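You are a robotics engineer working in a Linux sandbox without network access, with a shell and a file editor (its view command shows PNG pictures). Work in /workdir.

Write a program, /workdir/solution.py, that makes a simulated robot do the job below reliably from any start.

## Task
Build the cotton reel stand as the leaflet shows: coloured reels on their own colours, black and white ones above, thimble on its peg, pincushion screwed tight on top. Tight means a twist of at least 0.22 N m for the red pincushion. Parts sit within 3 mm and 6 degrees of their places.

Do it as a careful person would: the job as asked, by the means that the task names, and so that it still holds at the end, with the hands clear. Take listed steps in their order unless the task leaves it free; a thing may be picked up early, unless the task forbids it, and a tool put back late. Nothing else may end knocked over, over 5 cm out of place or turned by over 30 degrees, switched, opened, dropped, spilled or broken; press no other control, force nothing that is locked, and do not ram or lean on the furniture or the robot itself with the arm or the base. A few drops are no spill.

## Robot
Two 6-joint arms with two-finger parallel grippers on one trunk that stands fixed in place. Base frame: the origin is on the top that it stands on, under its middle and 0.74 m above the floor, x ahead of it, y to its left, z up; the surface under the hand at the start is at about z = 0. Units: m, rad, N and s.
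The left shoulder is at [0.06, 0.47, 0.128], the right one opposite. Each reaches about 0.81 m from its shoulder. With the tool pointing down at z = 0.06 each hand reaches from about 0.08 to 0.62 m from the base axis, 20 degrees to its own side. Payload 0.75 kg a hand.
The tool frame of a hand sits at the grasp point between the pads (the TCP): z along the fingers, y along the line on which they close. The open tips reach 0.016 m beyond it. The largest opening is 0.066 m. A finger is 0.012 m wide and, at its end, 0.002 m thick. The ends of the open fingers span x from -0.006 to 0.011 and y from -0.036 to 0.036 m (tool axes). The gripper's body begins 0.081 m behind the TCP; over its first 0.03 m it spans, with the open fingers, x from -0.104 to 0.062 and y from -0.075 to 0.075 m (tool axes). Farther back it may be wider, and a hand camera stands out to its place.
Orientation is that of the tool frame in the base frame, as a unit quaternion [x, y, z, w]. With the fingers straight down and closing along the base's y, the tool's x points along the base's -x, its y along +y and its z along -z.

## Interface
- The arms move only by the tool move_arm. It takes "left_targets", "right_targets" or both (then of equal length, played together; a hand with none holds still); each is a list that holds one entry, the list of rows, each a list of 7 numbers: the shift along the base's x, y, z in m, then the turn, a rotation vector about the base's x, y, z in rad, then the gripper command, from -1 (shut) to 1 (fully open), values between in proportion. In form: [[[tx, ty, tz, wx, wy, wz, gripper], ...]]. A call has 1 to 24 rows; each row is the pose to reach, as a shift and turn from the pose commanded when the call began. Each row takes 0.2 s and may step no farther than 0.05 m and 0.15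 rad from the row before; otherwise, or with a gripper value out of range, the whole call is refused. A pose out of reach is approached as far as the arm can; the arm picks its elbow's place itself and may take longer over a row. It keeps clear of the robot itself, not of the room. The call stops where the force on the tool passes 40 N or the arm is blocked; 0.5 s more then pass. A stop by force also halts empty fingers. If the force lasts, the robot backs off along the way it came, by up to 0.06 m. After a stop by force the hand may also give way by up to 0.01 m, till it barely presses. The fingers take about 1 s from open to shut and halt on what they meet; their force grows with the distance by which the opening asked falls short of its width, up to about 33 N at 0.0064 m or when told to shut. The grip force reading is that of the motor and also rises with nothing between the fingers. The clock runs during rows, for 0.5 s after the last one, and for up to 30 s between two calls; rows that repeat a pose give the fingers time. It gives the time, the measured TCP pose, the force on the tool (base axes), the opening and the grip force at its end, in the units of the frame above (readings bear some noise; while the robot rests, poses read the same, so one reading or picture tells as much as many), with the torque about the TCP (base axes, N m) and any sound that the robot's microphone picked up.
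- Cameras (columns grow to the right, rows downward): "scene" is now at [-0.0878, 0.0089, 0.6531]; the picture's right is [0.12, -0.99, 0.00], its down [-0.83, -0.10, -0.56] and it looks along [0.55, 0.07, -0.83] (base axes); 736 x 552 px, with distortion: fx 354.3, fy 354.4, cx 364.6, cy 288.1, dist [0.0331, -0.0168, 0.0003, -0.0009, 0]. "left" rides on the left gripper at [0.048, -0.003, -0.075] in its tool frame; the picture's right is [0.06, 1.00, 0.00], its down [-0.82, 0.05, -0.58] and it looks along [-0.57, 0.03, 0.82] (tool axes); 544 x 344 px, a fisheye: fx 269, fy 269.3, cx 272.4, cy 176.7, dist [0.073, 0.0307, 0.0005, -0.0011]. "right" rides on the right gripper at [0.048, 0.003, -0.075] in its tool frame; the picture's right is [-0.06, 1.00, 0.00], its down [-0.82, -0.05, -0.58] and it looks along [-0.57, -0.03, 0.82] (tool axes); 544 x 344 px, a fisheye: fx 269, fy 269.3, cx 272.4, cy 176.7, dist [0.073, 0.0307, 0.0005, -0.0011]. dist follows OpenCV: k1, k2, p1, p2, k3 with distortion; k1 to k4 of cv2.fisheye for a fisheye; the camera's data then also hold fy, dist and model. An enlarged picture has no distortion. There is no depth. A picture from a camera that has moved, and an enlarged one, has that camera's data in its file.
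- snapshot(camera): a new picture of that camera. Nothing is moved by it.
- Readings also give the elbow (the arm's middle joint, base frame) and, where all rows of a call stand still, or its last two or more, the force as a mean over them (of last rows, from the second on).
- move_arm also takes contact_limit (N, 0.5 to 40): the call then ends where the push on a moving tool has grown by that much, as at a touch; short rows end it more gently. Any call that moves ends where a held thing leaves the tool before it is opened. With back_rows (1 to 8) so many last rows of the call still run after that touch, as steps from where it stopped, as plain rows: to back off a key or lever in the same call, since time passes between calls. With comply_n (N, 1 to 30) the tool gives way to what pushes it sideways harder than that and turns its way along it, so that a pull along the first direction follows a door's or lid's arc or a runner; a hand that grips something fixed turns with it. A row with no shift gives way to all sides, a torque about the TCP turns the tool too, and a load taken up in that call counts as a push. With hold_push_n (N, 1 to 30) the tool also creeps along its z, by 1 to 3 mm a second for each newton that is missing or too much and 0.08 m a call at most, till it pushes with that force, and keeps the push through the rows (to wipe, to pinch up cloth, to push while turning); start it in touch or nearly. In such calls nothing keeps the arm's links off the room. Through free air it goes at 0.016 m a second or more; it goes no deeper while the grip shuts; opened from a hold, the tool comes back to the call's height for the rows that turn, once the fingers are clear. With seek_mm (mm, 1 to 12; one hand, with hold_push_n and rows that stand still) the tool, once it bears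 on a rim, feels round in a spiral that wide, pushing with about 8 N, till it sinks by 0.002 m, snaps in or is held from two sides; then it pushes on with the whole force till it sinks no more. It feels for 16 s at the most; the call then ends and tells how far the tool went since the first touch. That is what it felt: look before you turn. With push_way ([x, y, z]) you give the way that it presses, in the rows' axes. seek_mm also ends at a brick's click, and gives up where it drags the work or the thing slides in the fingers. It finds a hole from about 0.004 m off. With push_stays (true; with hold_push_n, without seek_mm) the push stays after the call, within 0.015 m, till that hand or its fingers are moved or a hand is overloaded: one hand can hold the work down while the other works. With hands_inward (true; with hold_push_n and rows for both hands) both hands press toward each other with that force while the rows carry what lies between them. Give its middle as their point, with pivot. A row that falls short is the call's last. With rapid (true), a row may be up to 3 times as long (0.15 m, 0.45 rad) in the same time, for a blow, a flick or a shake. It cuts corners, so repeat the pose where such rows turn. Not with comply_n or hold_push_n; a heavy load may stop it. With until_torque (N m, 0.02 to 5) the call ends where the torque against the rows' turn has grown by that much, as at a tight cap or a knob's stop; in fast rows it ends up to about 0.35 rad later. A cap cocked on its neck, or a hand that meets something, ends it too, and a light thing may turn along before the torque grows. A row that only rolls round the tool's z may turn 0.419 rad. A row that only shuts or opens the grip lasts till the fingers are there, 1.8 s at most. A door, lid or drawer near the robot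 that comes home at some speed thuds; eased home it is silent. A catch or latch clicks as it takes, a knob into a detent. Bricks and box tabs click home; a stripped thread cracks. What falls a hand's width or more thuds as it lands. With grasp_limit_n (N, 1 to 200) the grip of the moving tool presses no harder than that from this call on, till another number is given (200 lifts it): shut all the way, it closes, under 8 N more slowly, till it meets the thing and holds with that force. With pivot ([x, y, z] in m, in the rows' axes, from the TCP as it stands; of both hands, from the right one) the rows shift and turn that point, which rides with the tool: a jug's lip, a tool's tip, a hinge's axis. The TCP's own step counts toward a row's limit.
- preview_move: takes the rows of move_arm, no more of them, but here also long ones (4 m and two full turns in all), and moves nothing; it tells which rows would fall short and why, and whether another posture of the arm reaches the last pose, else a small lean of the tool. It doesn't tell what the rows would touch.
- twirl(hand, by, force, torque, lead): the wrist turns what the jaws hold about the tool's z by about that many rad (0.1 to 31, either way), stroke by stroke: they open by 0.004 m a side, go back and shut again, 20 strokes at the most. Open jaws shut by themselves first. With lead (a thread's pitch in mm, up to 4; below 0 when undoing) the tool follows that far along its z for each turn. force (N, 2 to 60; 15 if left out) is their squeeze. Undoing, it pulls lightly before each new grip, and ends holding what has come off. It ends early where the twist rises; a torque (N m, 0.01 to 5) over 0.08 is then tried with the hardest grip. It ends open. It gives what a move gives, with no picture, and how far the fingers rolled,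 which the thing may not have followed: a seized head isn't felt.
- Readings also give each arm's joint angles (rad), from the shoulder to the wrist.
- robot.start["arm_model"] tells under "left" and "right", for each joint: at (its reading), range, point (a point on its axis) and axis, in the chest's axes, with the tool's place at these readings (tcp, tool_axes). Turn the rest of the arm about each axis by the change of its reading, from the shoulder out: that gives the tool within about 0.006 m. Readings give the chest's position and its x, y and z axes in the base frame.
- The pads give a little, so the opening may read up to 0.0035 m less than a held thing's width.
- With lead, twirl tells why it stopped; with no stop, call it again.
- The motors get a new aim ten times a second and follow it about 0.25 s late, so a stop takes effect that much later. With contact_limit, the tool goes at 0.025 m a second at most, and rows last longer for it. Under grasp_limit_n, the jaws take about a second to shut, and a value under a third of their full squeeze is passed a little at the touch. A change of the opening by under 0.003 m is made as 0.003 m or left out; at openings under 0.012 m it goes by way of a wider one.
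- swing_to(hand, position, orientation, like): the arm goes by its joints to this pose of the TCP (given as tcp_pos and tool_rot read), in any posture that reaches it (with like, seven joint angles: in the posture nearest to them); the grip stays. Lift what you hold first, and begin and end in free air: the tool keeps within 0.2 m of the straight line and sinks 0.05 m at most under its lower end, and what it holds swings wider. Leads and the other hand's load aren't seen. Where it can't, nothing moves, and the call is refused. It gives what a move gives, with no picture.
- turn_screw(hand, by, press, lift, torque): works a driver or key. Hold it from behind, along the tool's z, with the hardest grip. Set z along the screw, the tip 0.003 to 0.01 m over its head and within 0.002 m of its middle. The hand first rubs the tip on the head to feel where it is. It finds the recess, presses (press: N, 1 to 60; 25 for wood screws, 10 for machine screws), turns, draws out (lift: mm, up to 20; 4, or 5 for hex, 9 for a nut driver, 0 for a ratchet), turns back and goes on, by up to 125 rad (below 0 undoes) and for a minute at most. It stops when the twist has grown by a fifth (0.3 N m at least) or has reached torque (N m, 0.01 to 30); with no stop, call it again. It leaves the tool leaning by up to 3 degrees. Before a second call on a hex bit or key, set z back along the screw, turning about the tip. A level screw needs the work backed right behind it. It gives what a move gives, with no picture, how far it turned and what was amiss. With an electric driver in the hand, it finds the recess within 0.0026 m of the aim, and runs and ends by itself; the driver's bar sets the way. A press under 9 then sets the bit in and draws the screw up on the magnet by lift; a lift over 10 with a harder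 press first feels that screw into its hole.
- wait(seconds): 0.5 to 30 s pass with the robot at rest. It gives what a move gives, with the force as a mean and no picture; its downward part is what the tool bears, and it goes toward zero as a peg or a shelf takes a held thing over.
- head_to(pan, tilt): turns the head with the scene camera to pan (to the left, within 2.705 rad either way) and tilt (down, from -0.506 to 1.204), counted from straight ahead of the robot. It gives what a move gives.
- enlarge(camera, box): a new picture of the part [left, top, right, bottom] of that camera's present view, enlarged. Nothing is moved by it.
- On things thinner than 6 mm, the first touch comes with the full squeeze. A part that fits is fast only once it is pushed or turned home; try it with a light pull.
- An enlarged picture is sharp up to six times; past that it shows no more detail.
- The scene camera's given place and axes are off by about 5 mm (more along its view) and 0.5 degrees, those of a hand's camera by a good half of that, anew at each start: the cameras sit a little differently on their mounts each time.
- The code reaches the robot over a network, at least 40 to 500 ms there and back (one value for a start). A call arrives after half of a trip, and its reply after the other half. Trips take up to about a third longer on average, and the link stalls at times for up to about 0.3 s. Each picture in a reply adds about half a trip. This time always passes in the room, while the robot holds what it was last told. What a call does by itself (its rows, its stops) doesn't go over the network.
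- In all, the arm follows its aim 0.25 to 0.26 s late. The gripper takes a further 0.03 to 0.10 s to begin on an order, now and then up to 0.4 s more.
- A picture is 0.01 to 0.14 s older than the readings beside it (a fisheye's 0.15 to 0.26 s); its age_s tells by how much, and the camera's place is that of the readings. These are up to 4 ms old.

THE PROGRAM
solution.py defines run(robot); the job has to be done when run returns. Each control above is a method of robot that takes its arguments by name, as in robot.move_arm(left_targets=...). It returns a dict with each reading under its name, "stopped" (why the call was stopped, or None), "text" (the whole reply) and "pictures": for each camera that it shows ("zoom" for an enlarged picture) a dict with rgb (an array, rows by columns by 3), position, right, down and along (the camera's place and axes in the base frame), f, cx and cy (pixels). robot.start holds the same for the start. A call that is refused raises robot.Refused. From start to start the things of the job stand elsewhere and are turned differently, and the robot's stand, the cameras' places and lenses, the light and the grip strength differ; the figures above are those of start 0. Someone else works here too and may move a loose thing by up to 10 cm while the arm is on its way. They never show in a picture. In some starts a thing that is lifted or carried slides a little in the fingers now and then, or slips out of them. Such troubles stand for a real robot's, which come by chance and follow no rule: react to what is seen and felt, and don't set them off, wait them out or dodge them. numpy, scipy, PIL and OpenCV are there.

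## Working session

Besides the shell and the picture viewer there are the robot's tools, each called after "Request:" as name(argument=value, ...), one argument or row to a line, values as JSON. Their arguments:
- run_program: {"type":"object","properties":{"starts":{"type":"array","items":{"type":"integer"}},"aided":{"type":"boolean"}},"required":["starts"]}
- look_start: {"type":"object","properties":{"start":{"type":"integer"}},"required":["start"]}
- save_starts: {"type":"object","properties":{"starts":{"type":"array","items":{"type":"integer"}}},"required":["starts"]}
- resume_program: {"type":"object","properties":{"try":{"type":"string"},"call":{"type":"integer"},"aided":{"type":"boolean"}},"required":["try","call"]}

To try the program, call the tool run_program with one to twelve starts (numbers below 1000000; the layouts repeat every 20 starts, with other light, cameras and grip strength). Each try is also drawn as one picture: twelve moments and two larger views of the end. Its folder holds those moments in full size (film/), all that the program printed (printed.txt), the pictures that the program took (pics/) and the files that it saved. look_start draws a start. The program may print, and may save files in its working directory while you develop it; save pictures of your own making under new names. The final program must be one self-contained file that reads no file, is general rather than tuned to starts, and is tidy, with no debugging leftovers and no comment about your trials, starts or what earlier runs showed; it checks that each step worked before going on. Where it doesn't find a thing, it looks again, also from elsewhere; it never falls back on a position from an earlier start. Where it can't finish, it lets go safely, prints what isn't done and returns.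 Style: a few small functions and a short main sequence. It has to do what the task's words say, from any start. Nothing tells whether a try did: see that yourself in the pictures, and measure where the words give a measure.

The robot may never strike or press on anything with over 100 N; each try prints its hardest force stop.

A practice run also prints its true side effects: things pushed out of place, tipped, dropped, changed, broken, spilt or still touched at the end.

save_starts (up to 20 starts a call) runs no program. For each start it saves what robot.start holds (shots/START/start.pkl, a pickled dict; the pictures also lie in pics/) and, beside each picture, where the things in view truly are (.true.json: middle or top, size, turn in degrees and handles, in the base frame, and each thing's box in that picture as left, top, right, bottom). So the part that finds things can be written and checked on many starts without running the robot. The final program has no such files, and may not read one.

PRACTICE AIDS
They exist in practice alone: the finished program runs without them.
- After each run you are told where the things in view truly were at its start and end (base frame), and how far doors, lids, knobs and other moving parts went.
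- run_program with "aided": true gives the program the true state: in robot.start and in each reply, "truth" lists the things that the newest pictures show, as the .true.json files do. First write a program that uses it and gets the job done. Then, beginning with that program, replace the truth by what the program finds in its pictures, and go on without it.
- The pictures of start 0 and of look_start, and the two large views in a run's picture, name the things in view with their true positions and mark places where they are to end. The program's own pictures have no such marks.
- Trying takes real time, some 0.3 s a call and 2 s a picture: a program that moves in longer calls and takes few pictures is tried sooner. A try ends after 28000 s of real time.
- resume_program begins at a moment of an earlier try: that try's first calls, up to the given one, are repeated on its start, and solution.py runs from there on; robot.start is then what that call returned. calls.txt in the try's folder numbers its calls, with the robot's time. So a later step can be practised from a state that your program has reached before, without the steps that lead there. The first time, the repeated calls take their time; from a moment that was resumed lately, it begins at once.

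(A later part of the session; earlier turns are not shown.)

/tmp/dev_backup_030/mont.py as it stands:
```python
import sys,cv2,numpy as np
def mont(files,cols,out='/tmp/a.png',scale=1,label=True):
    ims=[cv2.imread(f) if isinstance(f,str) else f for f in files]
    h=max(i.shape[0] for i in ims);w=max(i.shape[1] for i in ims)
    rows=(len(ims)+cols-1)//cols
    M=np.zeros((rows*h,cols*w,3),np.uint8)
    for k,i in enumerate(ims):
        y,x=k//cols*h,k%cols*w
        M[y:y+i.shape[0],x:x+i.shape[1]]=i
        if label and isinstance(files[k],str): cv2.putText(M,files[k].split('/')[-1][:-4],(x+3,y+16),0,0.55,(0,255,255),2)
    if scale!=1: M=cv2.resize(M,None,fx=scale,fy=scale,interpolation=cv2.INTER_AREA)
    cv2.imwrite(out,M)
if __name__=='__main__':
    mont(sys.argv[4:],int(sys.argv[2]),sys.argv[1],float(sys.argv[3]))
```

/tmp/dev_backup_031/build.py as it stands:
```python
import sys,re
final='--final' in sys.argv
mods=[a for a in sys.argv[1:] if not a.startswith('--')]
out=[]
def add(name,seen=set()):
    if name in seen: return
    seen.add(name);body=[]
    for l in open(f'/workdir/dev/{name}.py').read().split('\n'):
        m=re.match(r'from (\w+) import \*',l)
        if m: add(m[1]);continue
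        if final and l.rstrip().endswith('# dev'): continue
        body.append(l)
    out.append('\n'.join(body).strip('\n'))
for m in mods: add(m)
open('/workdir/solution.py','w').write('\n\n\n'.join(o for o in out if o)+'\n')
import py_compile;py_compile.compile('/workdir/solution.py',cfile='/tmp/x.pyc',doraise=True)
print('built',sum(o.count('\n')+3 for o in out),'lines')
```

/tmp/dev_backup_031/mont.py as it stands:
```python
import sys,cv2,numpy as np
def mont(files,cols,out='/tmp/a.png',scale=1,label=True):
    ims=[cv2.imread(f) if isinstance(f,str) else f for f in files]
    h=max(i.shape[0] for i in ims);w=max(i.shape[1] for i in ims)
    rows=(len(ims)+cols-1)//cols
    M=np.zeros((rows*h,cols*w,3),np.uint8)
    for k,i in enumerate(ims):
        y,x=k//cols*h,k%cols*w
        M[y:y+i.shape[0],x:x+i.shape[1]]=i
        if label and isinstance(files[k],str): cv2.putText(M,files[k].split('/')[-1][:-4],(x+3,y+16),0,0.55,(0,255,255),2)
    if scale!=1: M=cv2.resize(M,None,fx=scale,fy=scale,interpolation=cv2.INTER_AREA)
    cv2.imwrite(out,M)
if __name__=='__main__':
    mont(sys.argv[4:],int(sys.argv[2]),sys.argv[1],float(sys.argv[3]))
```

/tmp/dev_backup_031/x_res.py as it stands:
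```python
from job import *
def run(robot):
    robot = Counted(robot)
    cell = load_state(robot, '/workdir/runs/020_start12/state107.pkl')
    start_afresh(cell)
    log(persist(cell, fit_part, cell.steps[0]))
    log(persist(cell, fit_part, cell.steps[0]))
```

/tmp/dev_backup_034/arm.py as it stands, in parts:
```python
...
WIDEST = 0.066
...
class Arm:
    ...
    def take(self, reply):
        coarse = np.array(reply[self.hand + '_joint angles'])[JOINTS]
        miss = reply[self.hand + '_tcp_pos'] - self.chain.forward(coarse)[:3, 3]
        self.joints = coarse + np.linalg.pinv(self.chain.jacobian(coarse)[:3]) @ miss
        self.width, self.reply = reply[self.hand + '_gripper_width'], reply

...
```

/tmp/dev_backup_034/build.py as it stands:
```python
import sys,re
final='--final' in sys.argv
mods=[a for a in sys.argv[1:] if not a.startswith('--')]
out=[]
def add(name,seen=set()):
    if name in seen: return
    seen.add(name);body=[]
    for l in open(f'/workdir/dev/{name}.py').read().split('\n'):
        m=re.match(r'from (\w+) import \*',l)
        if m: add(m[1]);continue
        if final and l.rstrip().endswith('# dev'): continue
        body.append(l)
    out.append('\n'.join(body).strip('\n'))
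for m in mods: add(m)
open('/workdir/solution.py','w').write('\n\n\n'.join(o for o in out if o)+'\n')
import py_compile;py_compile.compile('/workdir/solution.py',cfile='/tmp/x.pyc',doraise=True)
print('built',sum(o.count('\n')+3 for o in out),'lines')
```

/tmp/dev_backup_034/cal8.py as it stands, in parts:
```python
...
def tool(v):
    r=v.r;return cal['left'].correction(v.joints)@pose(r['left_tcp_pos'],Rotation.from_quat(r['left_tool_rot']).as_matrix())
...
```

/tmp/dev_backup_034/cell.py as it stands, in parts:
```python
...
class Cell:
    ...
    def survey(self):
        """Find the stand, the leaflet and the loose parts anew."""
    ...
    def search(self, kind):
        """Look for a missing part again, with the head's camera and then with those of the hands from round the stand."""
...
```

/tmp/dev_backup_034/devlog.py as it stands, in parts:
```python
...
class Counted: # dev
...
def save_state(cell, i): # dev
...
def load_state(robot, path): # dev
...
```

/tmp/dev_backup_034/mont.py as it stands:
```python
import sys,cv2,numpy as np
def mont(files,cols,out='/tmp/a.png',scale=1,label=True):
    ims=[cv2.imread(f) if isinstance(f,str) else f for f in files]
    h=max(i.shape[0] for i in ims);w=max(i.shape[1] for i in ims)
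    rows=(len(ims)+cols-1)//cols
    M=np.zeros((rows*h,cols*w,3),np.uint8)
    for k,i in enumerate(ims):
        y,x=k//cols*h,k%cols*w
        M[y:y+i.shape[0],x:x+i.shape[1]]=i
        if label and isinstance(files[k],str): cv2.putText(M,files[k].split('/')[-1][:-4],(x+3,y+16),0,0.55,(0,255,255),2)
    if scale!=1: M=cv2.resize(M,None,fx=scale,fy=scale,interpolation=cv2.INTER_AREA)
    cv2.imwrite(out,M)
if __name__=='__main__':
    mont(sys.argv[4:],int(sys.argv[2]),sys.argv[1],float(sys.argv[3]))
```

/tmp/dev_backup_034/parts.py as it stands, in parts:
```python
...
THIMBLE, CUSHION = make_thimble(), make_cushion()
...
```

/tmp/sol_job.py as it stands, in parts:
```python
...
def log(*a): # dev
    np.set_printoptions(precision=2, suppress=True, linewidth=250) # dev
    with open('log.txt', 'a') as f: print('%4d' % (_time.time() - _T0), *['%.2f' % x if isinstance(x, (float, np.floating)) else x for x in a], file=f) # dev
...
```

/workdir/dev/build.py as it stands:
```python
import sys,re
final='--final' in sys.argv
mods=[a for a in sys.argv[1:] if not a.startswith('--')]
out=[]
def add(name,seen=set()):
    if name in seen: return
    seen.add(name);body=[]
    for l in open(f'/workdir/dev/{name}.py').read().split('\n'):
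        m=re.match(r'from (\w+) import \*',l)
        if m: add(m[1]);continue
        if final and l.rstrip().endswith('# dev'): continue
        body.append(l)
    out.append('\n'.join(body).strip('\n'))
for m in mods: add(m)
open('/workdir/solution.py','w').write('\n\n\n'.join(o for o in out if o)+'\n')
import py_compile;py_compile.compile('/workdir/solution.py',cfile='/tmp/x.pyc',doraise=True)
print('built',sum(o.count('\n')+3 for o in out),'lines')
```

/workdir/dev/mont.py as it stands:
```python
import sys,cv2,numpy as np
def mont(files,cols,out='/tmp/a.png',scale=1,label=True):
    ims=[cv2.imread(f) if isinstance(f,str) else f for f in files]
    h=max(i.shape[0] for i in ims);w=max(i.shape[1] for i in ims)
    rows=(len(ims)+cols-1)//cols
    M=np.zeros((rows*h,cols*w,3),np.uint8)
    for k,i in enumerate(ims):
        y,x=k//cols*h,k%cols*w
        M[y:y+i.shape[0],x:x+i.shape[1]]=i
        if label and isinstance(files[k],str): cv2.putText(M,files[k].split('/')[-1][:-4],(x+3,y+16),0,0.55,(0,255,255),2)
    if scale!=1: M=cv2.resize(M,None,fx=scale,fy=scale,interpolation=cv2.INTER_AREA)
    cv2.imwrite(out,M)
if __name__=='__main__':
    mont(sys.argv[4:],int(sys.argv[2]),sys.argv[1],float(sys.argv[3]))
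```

View /tmp/a.png

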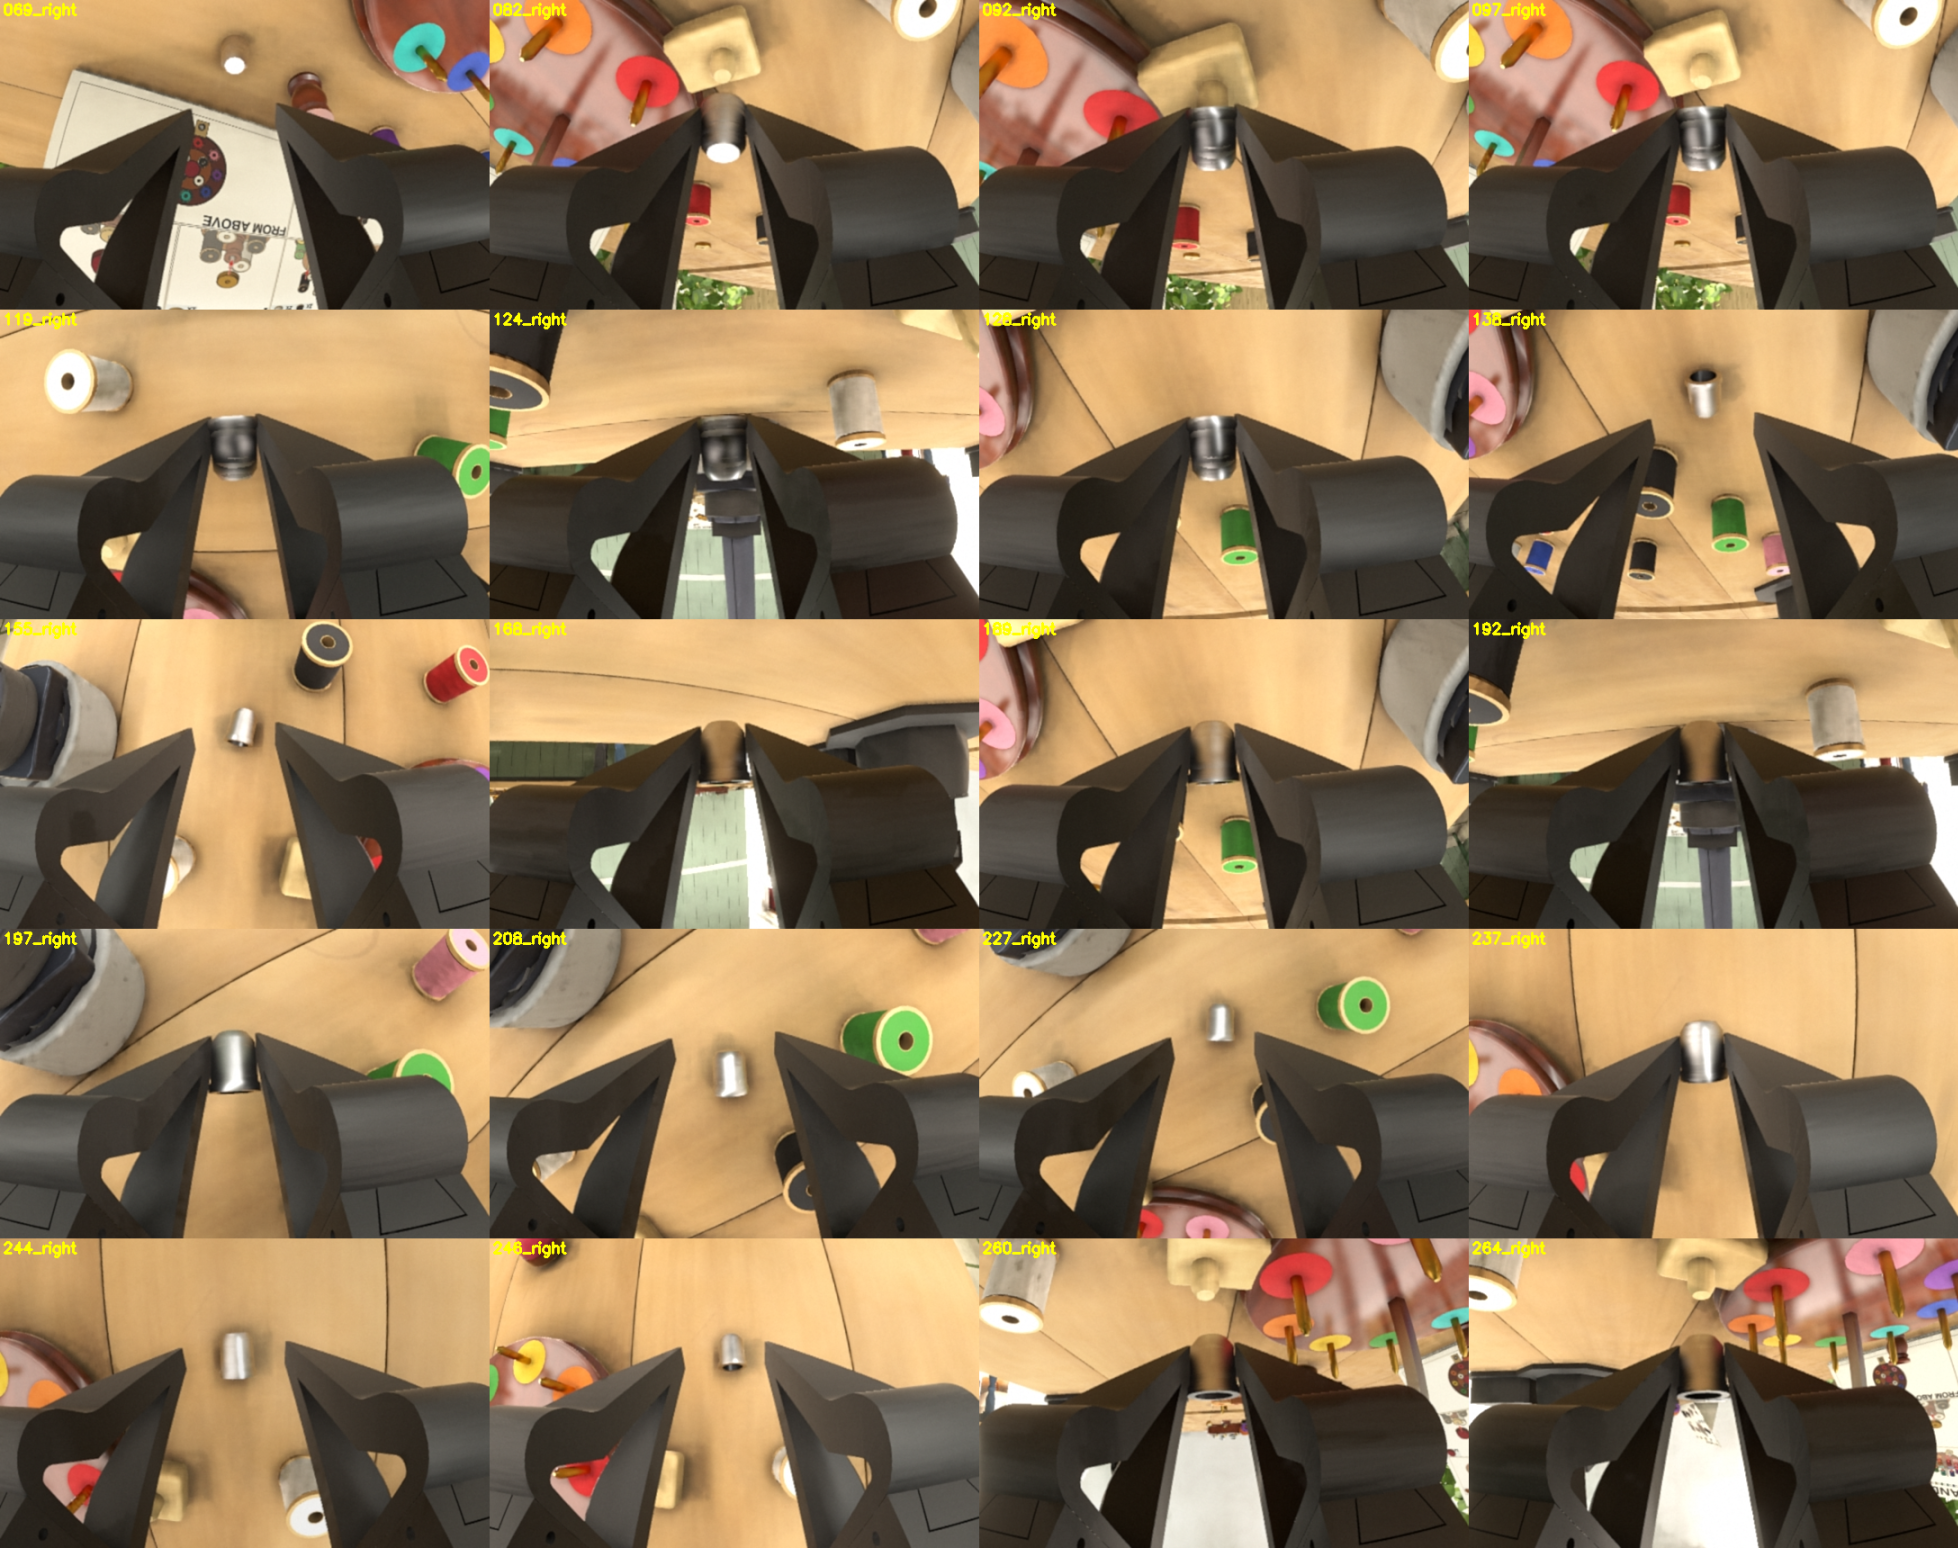

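```bash
cd /workdir && python3 dev/build.py job && cat dev/x_res.py && grep -n "" runs/035_start98/calls.txt | awk '{print $1,$2,$4}' | sed -n '470,560p' | tr '\n' ';' | cut -c1-2200
```

```text
built 1747 lines
from job import *
def run(robot):
    robot = Counted(robot)
    cell = load_state(robot, '/workdir/runs/031_start68/state10.pkl')
    for step in list(cell.steps): log(persist(cell, fit_part, step))
    log(persist(cell, screw_down))
    log(persist(cell, start_afresh))
470:470 839.2 move_arm;471:471 841.3 move_arm;472:472 841.6 enlarge;473:473 842.8 snapshot;474:474 844.8 move_arm;475:475 846.0 move_arm;476:476 848.5 move_arm;477:477 848.8 snapshot;478:478 852.3 move_arm;479:479 854.5 move_arm;480:480 854.7 snapshot;481:481 860.0 move_arm;482:482 863.6 move_arm;483:483 863.8 snapshot;484:484 865.9 move_arm;485:485 867.4 move_arm;486:486 869.0 move_arm;487:487 870.5 move_arm;488:488 872.6 move_arm;489:489 875.9 move_arm;490:490 876.9 move_arm;491:491 878.0 move_arm;492:492 879.0 swing_to;493:493 882.5 move_arm;494:494 882.8 enlarge;495:495 883.2 enlarge;496:496 883.5 enlarge;497:497 883.9 enlarge;498:498 884.3 enlarge;499:499 884.6 enlarge;500:500 885.0 enlarge;501:501 885.3 enlarge;502:502 885.6 enlarge;503:503 886.0 enlarge;504:504 886.4 enlarge;505:505 886.7 enlarge;506:506 904.6 enlarge;507:507 905.0 enlarge;508:508 905.4 enlarge;509:509 905.7 enlarge;510:510 906.1 enlarge;511:511 906.4 enlarge;512:512 906.8 enlarge;513:513 907.1 enlarge;514:514 907.5 enlarge;515:515 907.8 enlarge;516:516 908.2 enlarge;517:517 908.6 enlarge;518:518 929.6 move_arm;519:519 929.8 snapshot;520:520 951.0 move_arm;521:521 951.3 snapshot;522:522 970.8 move_arm;523:523 971.0 snapshot;524:524 990.1 move_arm;525:525 994.8 move_arm;526:526 995.8 move_arm;527:527 996.0 snapshot;528:528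 1016.1 move_arm;529:529 1017.0 move_arm;530:530 1021.8 move_arm;531:531 1022.1 snapshot;532:532 1043.0 move_arm;533:533 1047.8 move_arm;534:534 1048.0 snapshot;535:535 1068.5 move_arm;536:536 1072.8 move_arm;537:537 1073.0 snapshot;538:538 1094.3 move_arm;539:539 1098.5 move_arm;540:540 1098.7 snapshot;541:541 1118.7 move_arm;542:542 1122.1 move_arm;543:543 1122.3 snapshot;544:544 1151.7 move_arm;545:545 1155.2 move_arm;546:546 1155.5 enlarge;547:547 1155.8 enlarge;548:548 1156.2 enlarge;549:549 1156.5 enlarge;550:550 1156.9 enlarge;551:551 1157.2 enlarge;552:552 1157.6 enlarge;553:553 1158.0 enlarge;554:554 1158.3 enlarge;555:555 1158.7 enlarge;556:556 1159.0 enlarge;557:557 1159.3 enlarge;558:558 1177.7 enlarge;559:559 1178.1 enlarge;560:560 1178.4 enlarge;
```

Request:
run_program(
  starts=[91,98],
)

```text
start 91: the program ran to its end; ended at 1031 s after 567 calls; force stops 0; side effects: none; picture: runs/036_start91/film.png
truly, at the start (base frame, m): reel stand foot middle [0.296, -0.093, 0.087], turned -98.0 degrees; red cotton reel middle [0.306, 0.066, 0.021], turned 163.0 degrees; orange cotton reel middle [0.221, -0.359, 0.021], turned 99.0 degrees; yellow cotton reel middle [0.446, 0.101, 0.021], turned -120.0 degrees; green cotton reel middle [0.156, 0.129, 0.021], turned 177.0 degrees; teal cotton reel middle [0.389, -0.447, 0.021], turned 82.0 degrees; blue cotton reel middle [0.422, 0.166, 0.021], turned 22.0 degrees; purple cotton reel middle [0.476, -0.028, 0.021], turned 49.0 degrees; pink cotton reel middle [0.116, 0.214, 0.021], turned -64.0 degrees; white cotton reel middle [0.104, -0.08, 0.021], turned -76.0 degrees; black cotton reel middle [0.195, 0.06, 0.021], turned 12.0 degrees; white cotton reel middle [0.491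, 0.161, 0.021], turned -126.0 degrees; black cotton reel middle [0.269, 0.188, 0.021], turned 31.0 degrees; silver thimble middle [0.46, -0.202, 0.012], turned 88.0 degrees; long turned pillar middle [0.457, -0.417, 0.034], turned 149.0 degrees; round tier middle [0.262, -0.485, 0.02], turned 87.0 degrees
truly, at the end (base frame, m): reel stand foot middle [0.296, -0.092, 0.087], turned -98.0 degrees; red cotton reel middle [0.243, -0.085, 0.043], turned 155.0 degrees; orange cotton reel middle [0.257, -0.14, 0.043], turned 139.0 degrees; yellow cotton reel middle [0.306, -0.169, 0.043], turned -97.0 degrees; green cotton reel middle [0.36, -0.155, 0.043], turned 123.0 degrees; teal cotton reel middle [0.389, -0.106, 0.043], turned 169.0 degrees; blue cotton reel middle [0.375, -0.05, 0.043], turned 4.0 degrees; purple cotton reel middle [0.327, -0.022, 0.043], turned 42.0 degrees; pink cotton reel middle [0.271, -0.037, 0.043], turned -67.0 degrees; white cotton reel middle [0.349, -0.076, 0.121], turned 14.0 degrees; black cotton reel middle [0.335, -0.128, 0.121], turned 37.0 degrees; white cotton reel middle [0.284, -0.114, 0.121], turned 173.0 degrees; black cotton reel middle [0.297, -0.063, 0.121], turned 12.0 degrees; silver thimble middle [0.197, -0.078, 0.034], turned 124.0 degrees; long turned pillar middle [0.315, -0.096, 0.056], turned -165.0 degrees; round tier middle [0.316, -0.095, 0.11], turned 166.0 degrees
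Setback: the blue reel was not gripped.
The stand is built and the pincushion is tight.

start 98: the program ran to its end; ended at 1121 s after 602 calls; force stops 0; side effects: none; picture: runs/036_start98/film.png
truly, at the start (base frame, m): reel stand foot middle [0.363, -0.066, 0.087], turned 91.0 degrees; red cotton reel middle [0.311, 0.131, 0.021], turned 93.0 degrees; orange cotton reel middle [0.199, -0.124, 0.021], turned 173.0 degrees; yellow cotton reel middle [0.292, 0.076, 0.021], turned -54.0 degrees; green cotton reel middle [0.437, 0.093, 0.021], turned 34.0 degrees; teal cotton reel middle [0.222, -0.245, 0.021], turned -162.0 degrees; blue cotton reel middle [0.259, 0.163, 0.021], turned 23.0 degrees; purple cotton reel middle [0.507, 0.138, 0.021], turned -153.0 degrees; pink cotton reel middle [0.572, 0.226, 0.021], turned -104.0 degrees; white cotton reel middle [0.49, -0.384, 0.021], turned 159.0 degrees; black cotton reel middle [0.116, -0.005, 0.021], turned 177.0 degrees; white cotton reel middle [0.534, 0.035, 0.021], turned -72.0 degrees; black cotton reel middle [0.177, 0.132, 0.021], turned 118.0 degrees; silver thimble middle [0.25, 0.372, 0.012], turned 154.0 degrees; long turned pillar middle [0.092, -0.255, 0.034], turned -128.0 degrees; round tier middle [0.353, -0.275, 0.02], turned -21.0 degrees
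truly, at the end (base frame, m): reel stand foot middle [0.363, -0.067, 0.087], turned 90.0 degrees; red cotton reel middle [0.418, -0.068, 0.043], turned 108.0 degrees; orange cotton reel middle [0.395, -0.014, 0.043], turned -170.0 degrees; yellow cotton reel middle [0.344, 0.007, 0.043], turned -37.0 degrees; green cotton reel middle [0.291, -0.016, 0.043], turned 15.0 degrees; teal cotton reel middle [0.269, -0.068, 0.043], turned -159.0 degrees; blue cotton reel middle [0.291, -0.121, 0.043], turned 24.0 degrees; purple cotton reel middle [0.343, -0.141, 0.043], turned 148.0 degrees; pink cotton reel middle [0.396, -0.119, 0.043], turned -158.0 degrees; white cotton reel middle [0.318, -0.095, 0.121], turned -155.0 degrees; black cotton reel middle [0.372, -0.093, 0.121], turned -152.0 degrees; white cotton reel middle [0.368, -0.04, 0.121], turned -135.0 degrees; black cotton reel middle [0.315, -0.042, 0.121], turned 137.0 degrees; silver thimble middle [0.464, -0.066, 0.034], turned -73.0 degrees; long turned pillar middle [0.344, -0.067, 0.056], turned -156.0 degrees; round tier middle [0.344, -0.067, 0.11], turned 3.0 degrees
The stand is built and the pincushion is tight.
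```

```bash
cd /workdir && python3 - <<'EOF'
import cv2,sys
sys.path.insert(0,'dev')
from mont import mont
ims=[]
for n,(cx,cy) in [('069',(260,70)),('082',(260,125)),('092',(260,130)),('097',(260,130)),('138',(260,95)),('155',(268,120)),('208',(268,160)),('227',(268,105)),('237',(258,135)),('246',(268,125)),('260',(260,140)),('189',(258,145))]:
    im=cv2.imread(f'runs/035_start91/pics/{n}_right.png')
    c=im[max(cy-65,0):cy+65,cx-60:cx+60]
    c=cv2.resize(c,None,fx=3.3,fy=3.3,interpolation=cv2.INTER_CUBIC);cv2.putText(c,n,(3,18),0,.7,(255,0,0),2);ims.append(c)
mont(ims,4,'/tmp/a.png')
EOF
sed -n 18,45p runs/036_start91/log.txt | cut -c1-140
```

```text
  60  cal right 0.82 [-0.2 -0.   0.3  0.   0.  -0. ] k012
  62  cal right 0.80 [ 0.1  0.2 -0.1 -0.1 -0.  -0. ] k013
  64  cal right 0.82 [-0.1  0.1  0.   0.   0.   0. ] k014
  64  state [  4.34   0.13   2.23  -6.34   2.34  -0.66  -7.18  -0.89  -0.32  35.83 -12.79 -36.56   3.01  -0.03  -0.58  -2.08   0.26   0.01]
  64 == step 0 call 57
  65 pick thimble right 20
  68 sight thimble right 0.67 [ 0.8 -0.7  0.2  0.  -0.   0. ] k015
  71   at [-0.5  0.6 -1.  -0.2 -0.  -0.2] width 18.00 22.10
  79  watch 0.50 [ 0. -0.  0.  0. -0. -0.] k016
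  80   load 0.67 0.67 [ 0.2  0.5  0.6  0.2 -0.2 -0.1] w 18.00 
  80   stand 0.81 [-0.4  0.2 -0.1 -0.  -0.   0. ] k017
  82   over [ 0.1 -0.1  3.4 -0.3 -0.  -0. ]
  84   down [-0.4 -0.6  0.7 -0.2  0.2 -0.2] [-2.7 -2.5  8.1]
  85   load 0.70 0.70 [-0.7 -0.2  0.4 -0.2  1.5  0.1] w 18.00 
  85   seat [ 0.1  0.  -0.4 -1.5  1.  -0.2]
  89   check 0.65 [-0.2 -0.6 -0.5 -0.   0.   0. ] open 42.00 k018
  89 == step 1 call 75
  89 pick long pillar right 28
  93 sight long pillar right 0.60 [ 1.1 -0.3 -0.1 -0.  -0.  -0. ] k019
  96   at [ 1.2  0.2  0.4  0.1 -0.3  0.2] width 25.20 22.30
 104  watch 0.78 [-0.   0.1  0.   0.  -0.   0. ] k020
 106   load 0.68 0.68 [-2.5 -0.1  0.1  0.3 -0.4 -0.2] w 25.20 
 106   stand 0.60 [-0.1  0.1  0.  -0.  -0.  -0. ] k021
 108   over [ 0.4  0.4  6.1  0.1  0.1 -0. ]
 110   down [ 0.7  1.2 -0.1  0.5 -0.  -0.3] [0.8 0.7 2. ]
 112   down [ 0.4  0.9 -0.   0.2 -0.2 -0.1] [0.3 0.7 3.4]
 114   down [ 0.6  0.6 -0.2  0.1 -0.2 -0.2] [0.2 1.3 2.3]
 116   down [ 0.4  1.6  0.1  0.2  0.  -0.2] [-0.1  0.7  2.5]
```

View /tmp/a.png

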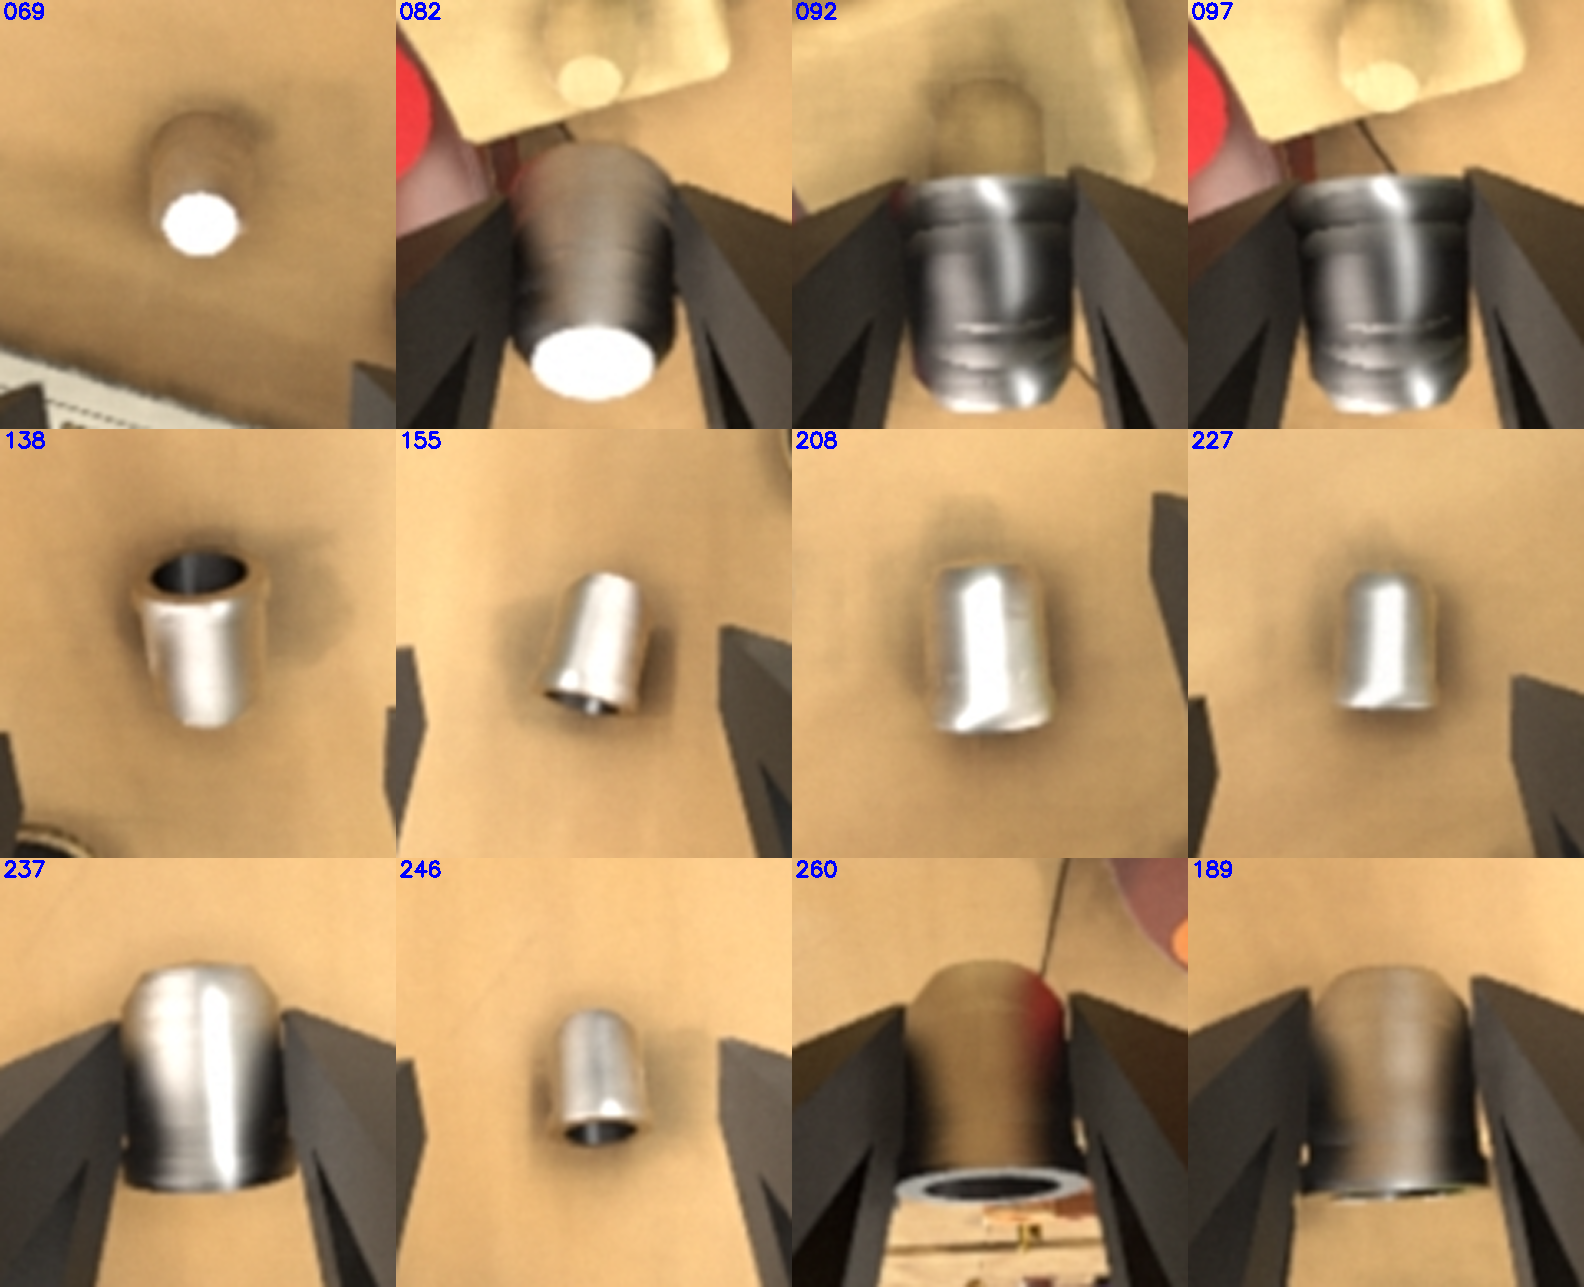

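```bash
cd /workdir && for f in runs/0[12]*/log.txt runs/03*/log.txt; do awk -v r=$(dirname $f | cut -d/ -f2) '/ pick /{p=$3" "$4; t=$1} /STOP.*left the tool/{ match($0,/row [0-9]+/); print r, p, "dt",$1-t, substr($0,RSTART,RLENGTH); w=1} w&&/found/{print "      ",substr($0,1,10), gensub(/[a-z]{3} 0\.[0-9]+ ?/,"","g",substr($0,11)); w=0}' $f; done | paste - - 2>/dev/null | cut -c1-140 | tail -40; ls runs/036_start98/state*
```

```text
012_start0 tier right dt 6 row 7	012_start3 pink reel dt 6 row 7
013_start0 purple reel dt 9 row 17	        444 found  pur(LYING) 0.55 
013_start0 washer left dt 6 row 7	       1066 found  
013_start12 pink reel dt 9 row 5	013_start16 green reel dt 7 row 9
        284 found  gre(LYING) 0.57 	022_start30 purple reel dt 12 row 7
        613 found  	029_start12 pink reel dt 48 row 2
        199 found  pin(FALLEN 16) 0.40 	030_start45 washer left dt 10 row 6
        952 found  	030_start51 washer left dt 155 row 6
       1188 found  	030_start58 washer right dt 14 row 6
       1258 found  	031_start70 pink reel dt 9 row 7
        527 found  pin(FALLEN 16) 0.33 	031_start77 tier right dt 10 row 6
        513 found  	031_start77 washer left dt 10 row 6
        867 found  	033_start68 white reel dt 19 row 16
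       1046 found  whi(FALLEN 16) 0.54 	033_start68 white reel dt 32 row 9
       1107 found  	033_start68 washer left dt 10 row 7
       1224 found  	
runs/036_start98/state00.pkl
runs/036_start98/state01.pkl
runs/036_start98/state02.pkl
runs/036_start98/state03.pkl
runs/036_start98/state04.pkl
runs/036_start98/state05.pkl
runs/036_start98/state06.pkl
runs/036_start98/state07.pkl
runs/036_start98/state08.pkl
runs/036_start98/state09.pkl
runs/036_start98/state10.pkl
runs/036_start98/state11.pkl
runs/036_start98/state12.pkl
runs/036_start98/state13.pkl
runs/036_start98/state14.pkl
runs/036_start98/state15.pkl
runs/036_start98/state16.pkl
runs/036_start98/state17.pkl
runs/036_start98/state18.pkl
runs/036_start98/state19.pkl
```

```bash
cd /workdir && cat > dev/x_res.py <<'EOF'
from job import *
def resync(cell, robot):
    for arm in cell.arms:
        arm.take(robot.start); arm.aim, arm.adrift, arm.load, arm.opening = arm.joints, True, None, min(arm.width, WIDEST)
        arm.parked = arm.tool()[2, 3] > 0.26 and abs(arm.tool()[1, 3]) > 0.45
def run(robot):
    robot = Counted(robot)
    cell = load_state(robot, '/workdir/runs/036_start98/state17.pkl')
    resync(cell, robot)
    cell.loose = []
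    cell.survey()
    cell.search(CUSHION)
    save_state(cell, 50)
    log(cell.loose[0].pose)
EOF
python3 dev/build.py x_res
```

```text
built 1762 lines
```

Request:
resume_program(
  try="035_start98",
  call=493,
)

```text
start 98: the program ran to its end; ended at 1127 s after 52 calls; force stops 0; side effects: none; picture: runs/037_start98/film.png
truly, at the start (base frame, m): reel stand foot middle [0.363, -0.066, 0.087], turned 91.0 degrees; red cotton reel middle [0.311, 0.131, 0.021], turned 93.0 degrees; orange cotton reel middle [0.199, -0.124, 0.021], turned 173.0 degrees; yellow cotton reel middle [0.292, 0.076, 0.021], turned -54.0 degrees; green cotton reel middle [0.437, 0.093, 0.021], turned 34.0 degrees; teal cotton reel middle [0.222, -0.245, 0.021], turned -162.0 degrees; blue cotton reel middle [0.259, 0.163, 0.021], turned 23.0 degrees; purple cotton reel middle [0.507, 0.138, 0.021], turned -153.0 degrees; pink cotton reel middle [0.572, 0.226, 0.021], turned -104.0 degrees; white cotton reel middle [0.49, -0.384, 0.021], turned 159.0 degrees; black cotton reel middle [0.116, -0.005, 0.021], turned 177.0 degrees; white cotton reel middle [0.534, 0.035, 0.021], turned -72.0 degrees; black cotton reel middle [0.177, 0.132, 0.021], turned 118.0 degrees; silver thimble middle [0.25, 0.372, 0.012], turned 154.0 degrees; long turned pillar middle [0.092, -0.255, 0.034], turned -128.0 degrees; round tier middle [0.353, -0.275, 0.02], turned -21.0 degrees
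truly, at the end (base frame, m): reel stand foot middle [0.363, -0.066, 0.087], turned 91.0 degrees; red cotton reel middle [0.417, -0.066, 0.043], turned 109.0 degrees; orange cotton reel middle [0.394, -0.013, 0.043], turned -166.0 degrees; yellow cotton reel middle [0.342, 0.008, 0.043], turned -38.0 degrees; green cotton reel middle [0.29, -0.015, 0.043], turned 16.0 degrees; teal cotton reel middle [0.27, -0.069, 0.043], turned -158.0 degrees; blue cotton reel middle [0.292, -0.121, 0.043], turned 25.0 degrees; purple cotton reel middle [0.344, -0.141, 0.043], turned -152.0 degrees; pink cotton reel middle [0.397, -0.118, 0.043], turned -157.0 degrees; white cotton reel middle [0.321, -0.096, 0.121], turned -149.0 degrees; black cotton reel middle [0.373, -0.09, 0.121], turned -150.0 degrees; white cotton reel middle [0.367, -0.037, 0.121], turned -127.0 degrees; black cotton reel middle [0.313, -0.044, 0.121], turned 139.0 degrees; long turned pillar middle [0.344, -0.067, 0.056], turned -153.0 degrees; round tier middle [0.343, -0.067, 0.11], turned 7.0 degrees; short turned pillar middle [0.343, -0.067, 0.134], turned -11.0 degrees
```

```bash
cd /workdir/runs/037_start98 && cut -c1-150 log.txt; ls *.jpg | tr '\n' ' '; python3 ../../dev/mont.py /tmp/a.png 3 0.4 $(ls k*search.jpg | tail -6)
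```

```text
 716 survey foot [0.55, 0.55] [-0.3  0.4  0.   0.   0.   0.4]
 716   on seat? 0.06 2.62
 733 found pin(FALLEN 29) 0.22
 733 survey 0 missing ['pincushion'] k001
 749   on seat? 0.05 2.61
 765 found pin(FALLEN 29) 0.23
 773   pin False [-1.7 -0.1 -5.6 -0.2  1.3 -0.1]
 777   on seat? 0.02 2.67
 794 found
 794  search right 1 0 [0.23] k002
 805   on seat? 0.01 3.13
 821 found pin(FALLEN 46) 0.24
 821  search right -1 0 [0.23, 0.24] k003
 830   on seat? 0.00 2.68
 845 found
 845  search right 0 0 [0.23, 0.24] k004
 854   pin False [ 0.8 -0.1 -6.7 -0.2  1.3 -0.1]
 858   on seat? 0.00 2.64
 872 found
 872  search left 1 0.40 [0.23, 0.24] k005
 884   on seat? 0.00 2.64
 899 found
 899  search right 1 0.40 [0.23, 0.24] k006
 911   on seat? 0.00 2.64
 927 found
 927  search left -1 0.40 [0.23, 0.24] k007
 939   on seat? 0.00 2.64
 955 found
 955  search right -1 0.40 [0.23, 0.24] k008
 967   on seat? 0.00 2.86
 982 found
 982  search left 0 0.40 [0.23, 0.24] k009
 993   on seat? 0.00 2.70
1008 found
1008  search right 0 0.40 [0.23, 0.24] k010
1008 == step 50 call 52
1008 [[ 0.01  0.03 -1.    0.35]
 [ 0.   -1.   -0.03 -0.13]
 [-1.   -0.   -0.01  0.05]
 [ 0.    0.    0.    1.  ]]
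k001_map.jpg k002_search.jpg k003_search.jpg k004_search.jpg k005_search.jpg k006_search.jpg k007_search.jpg k008_search.jpg k009_search.jpg k010_search.jpg 
```

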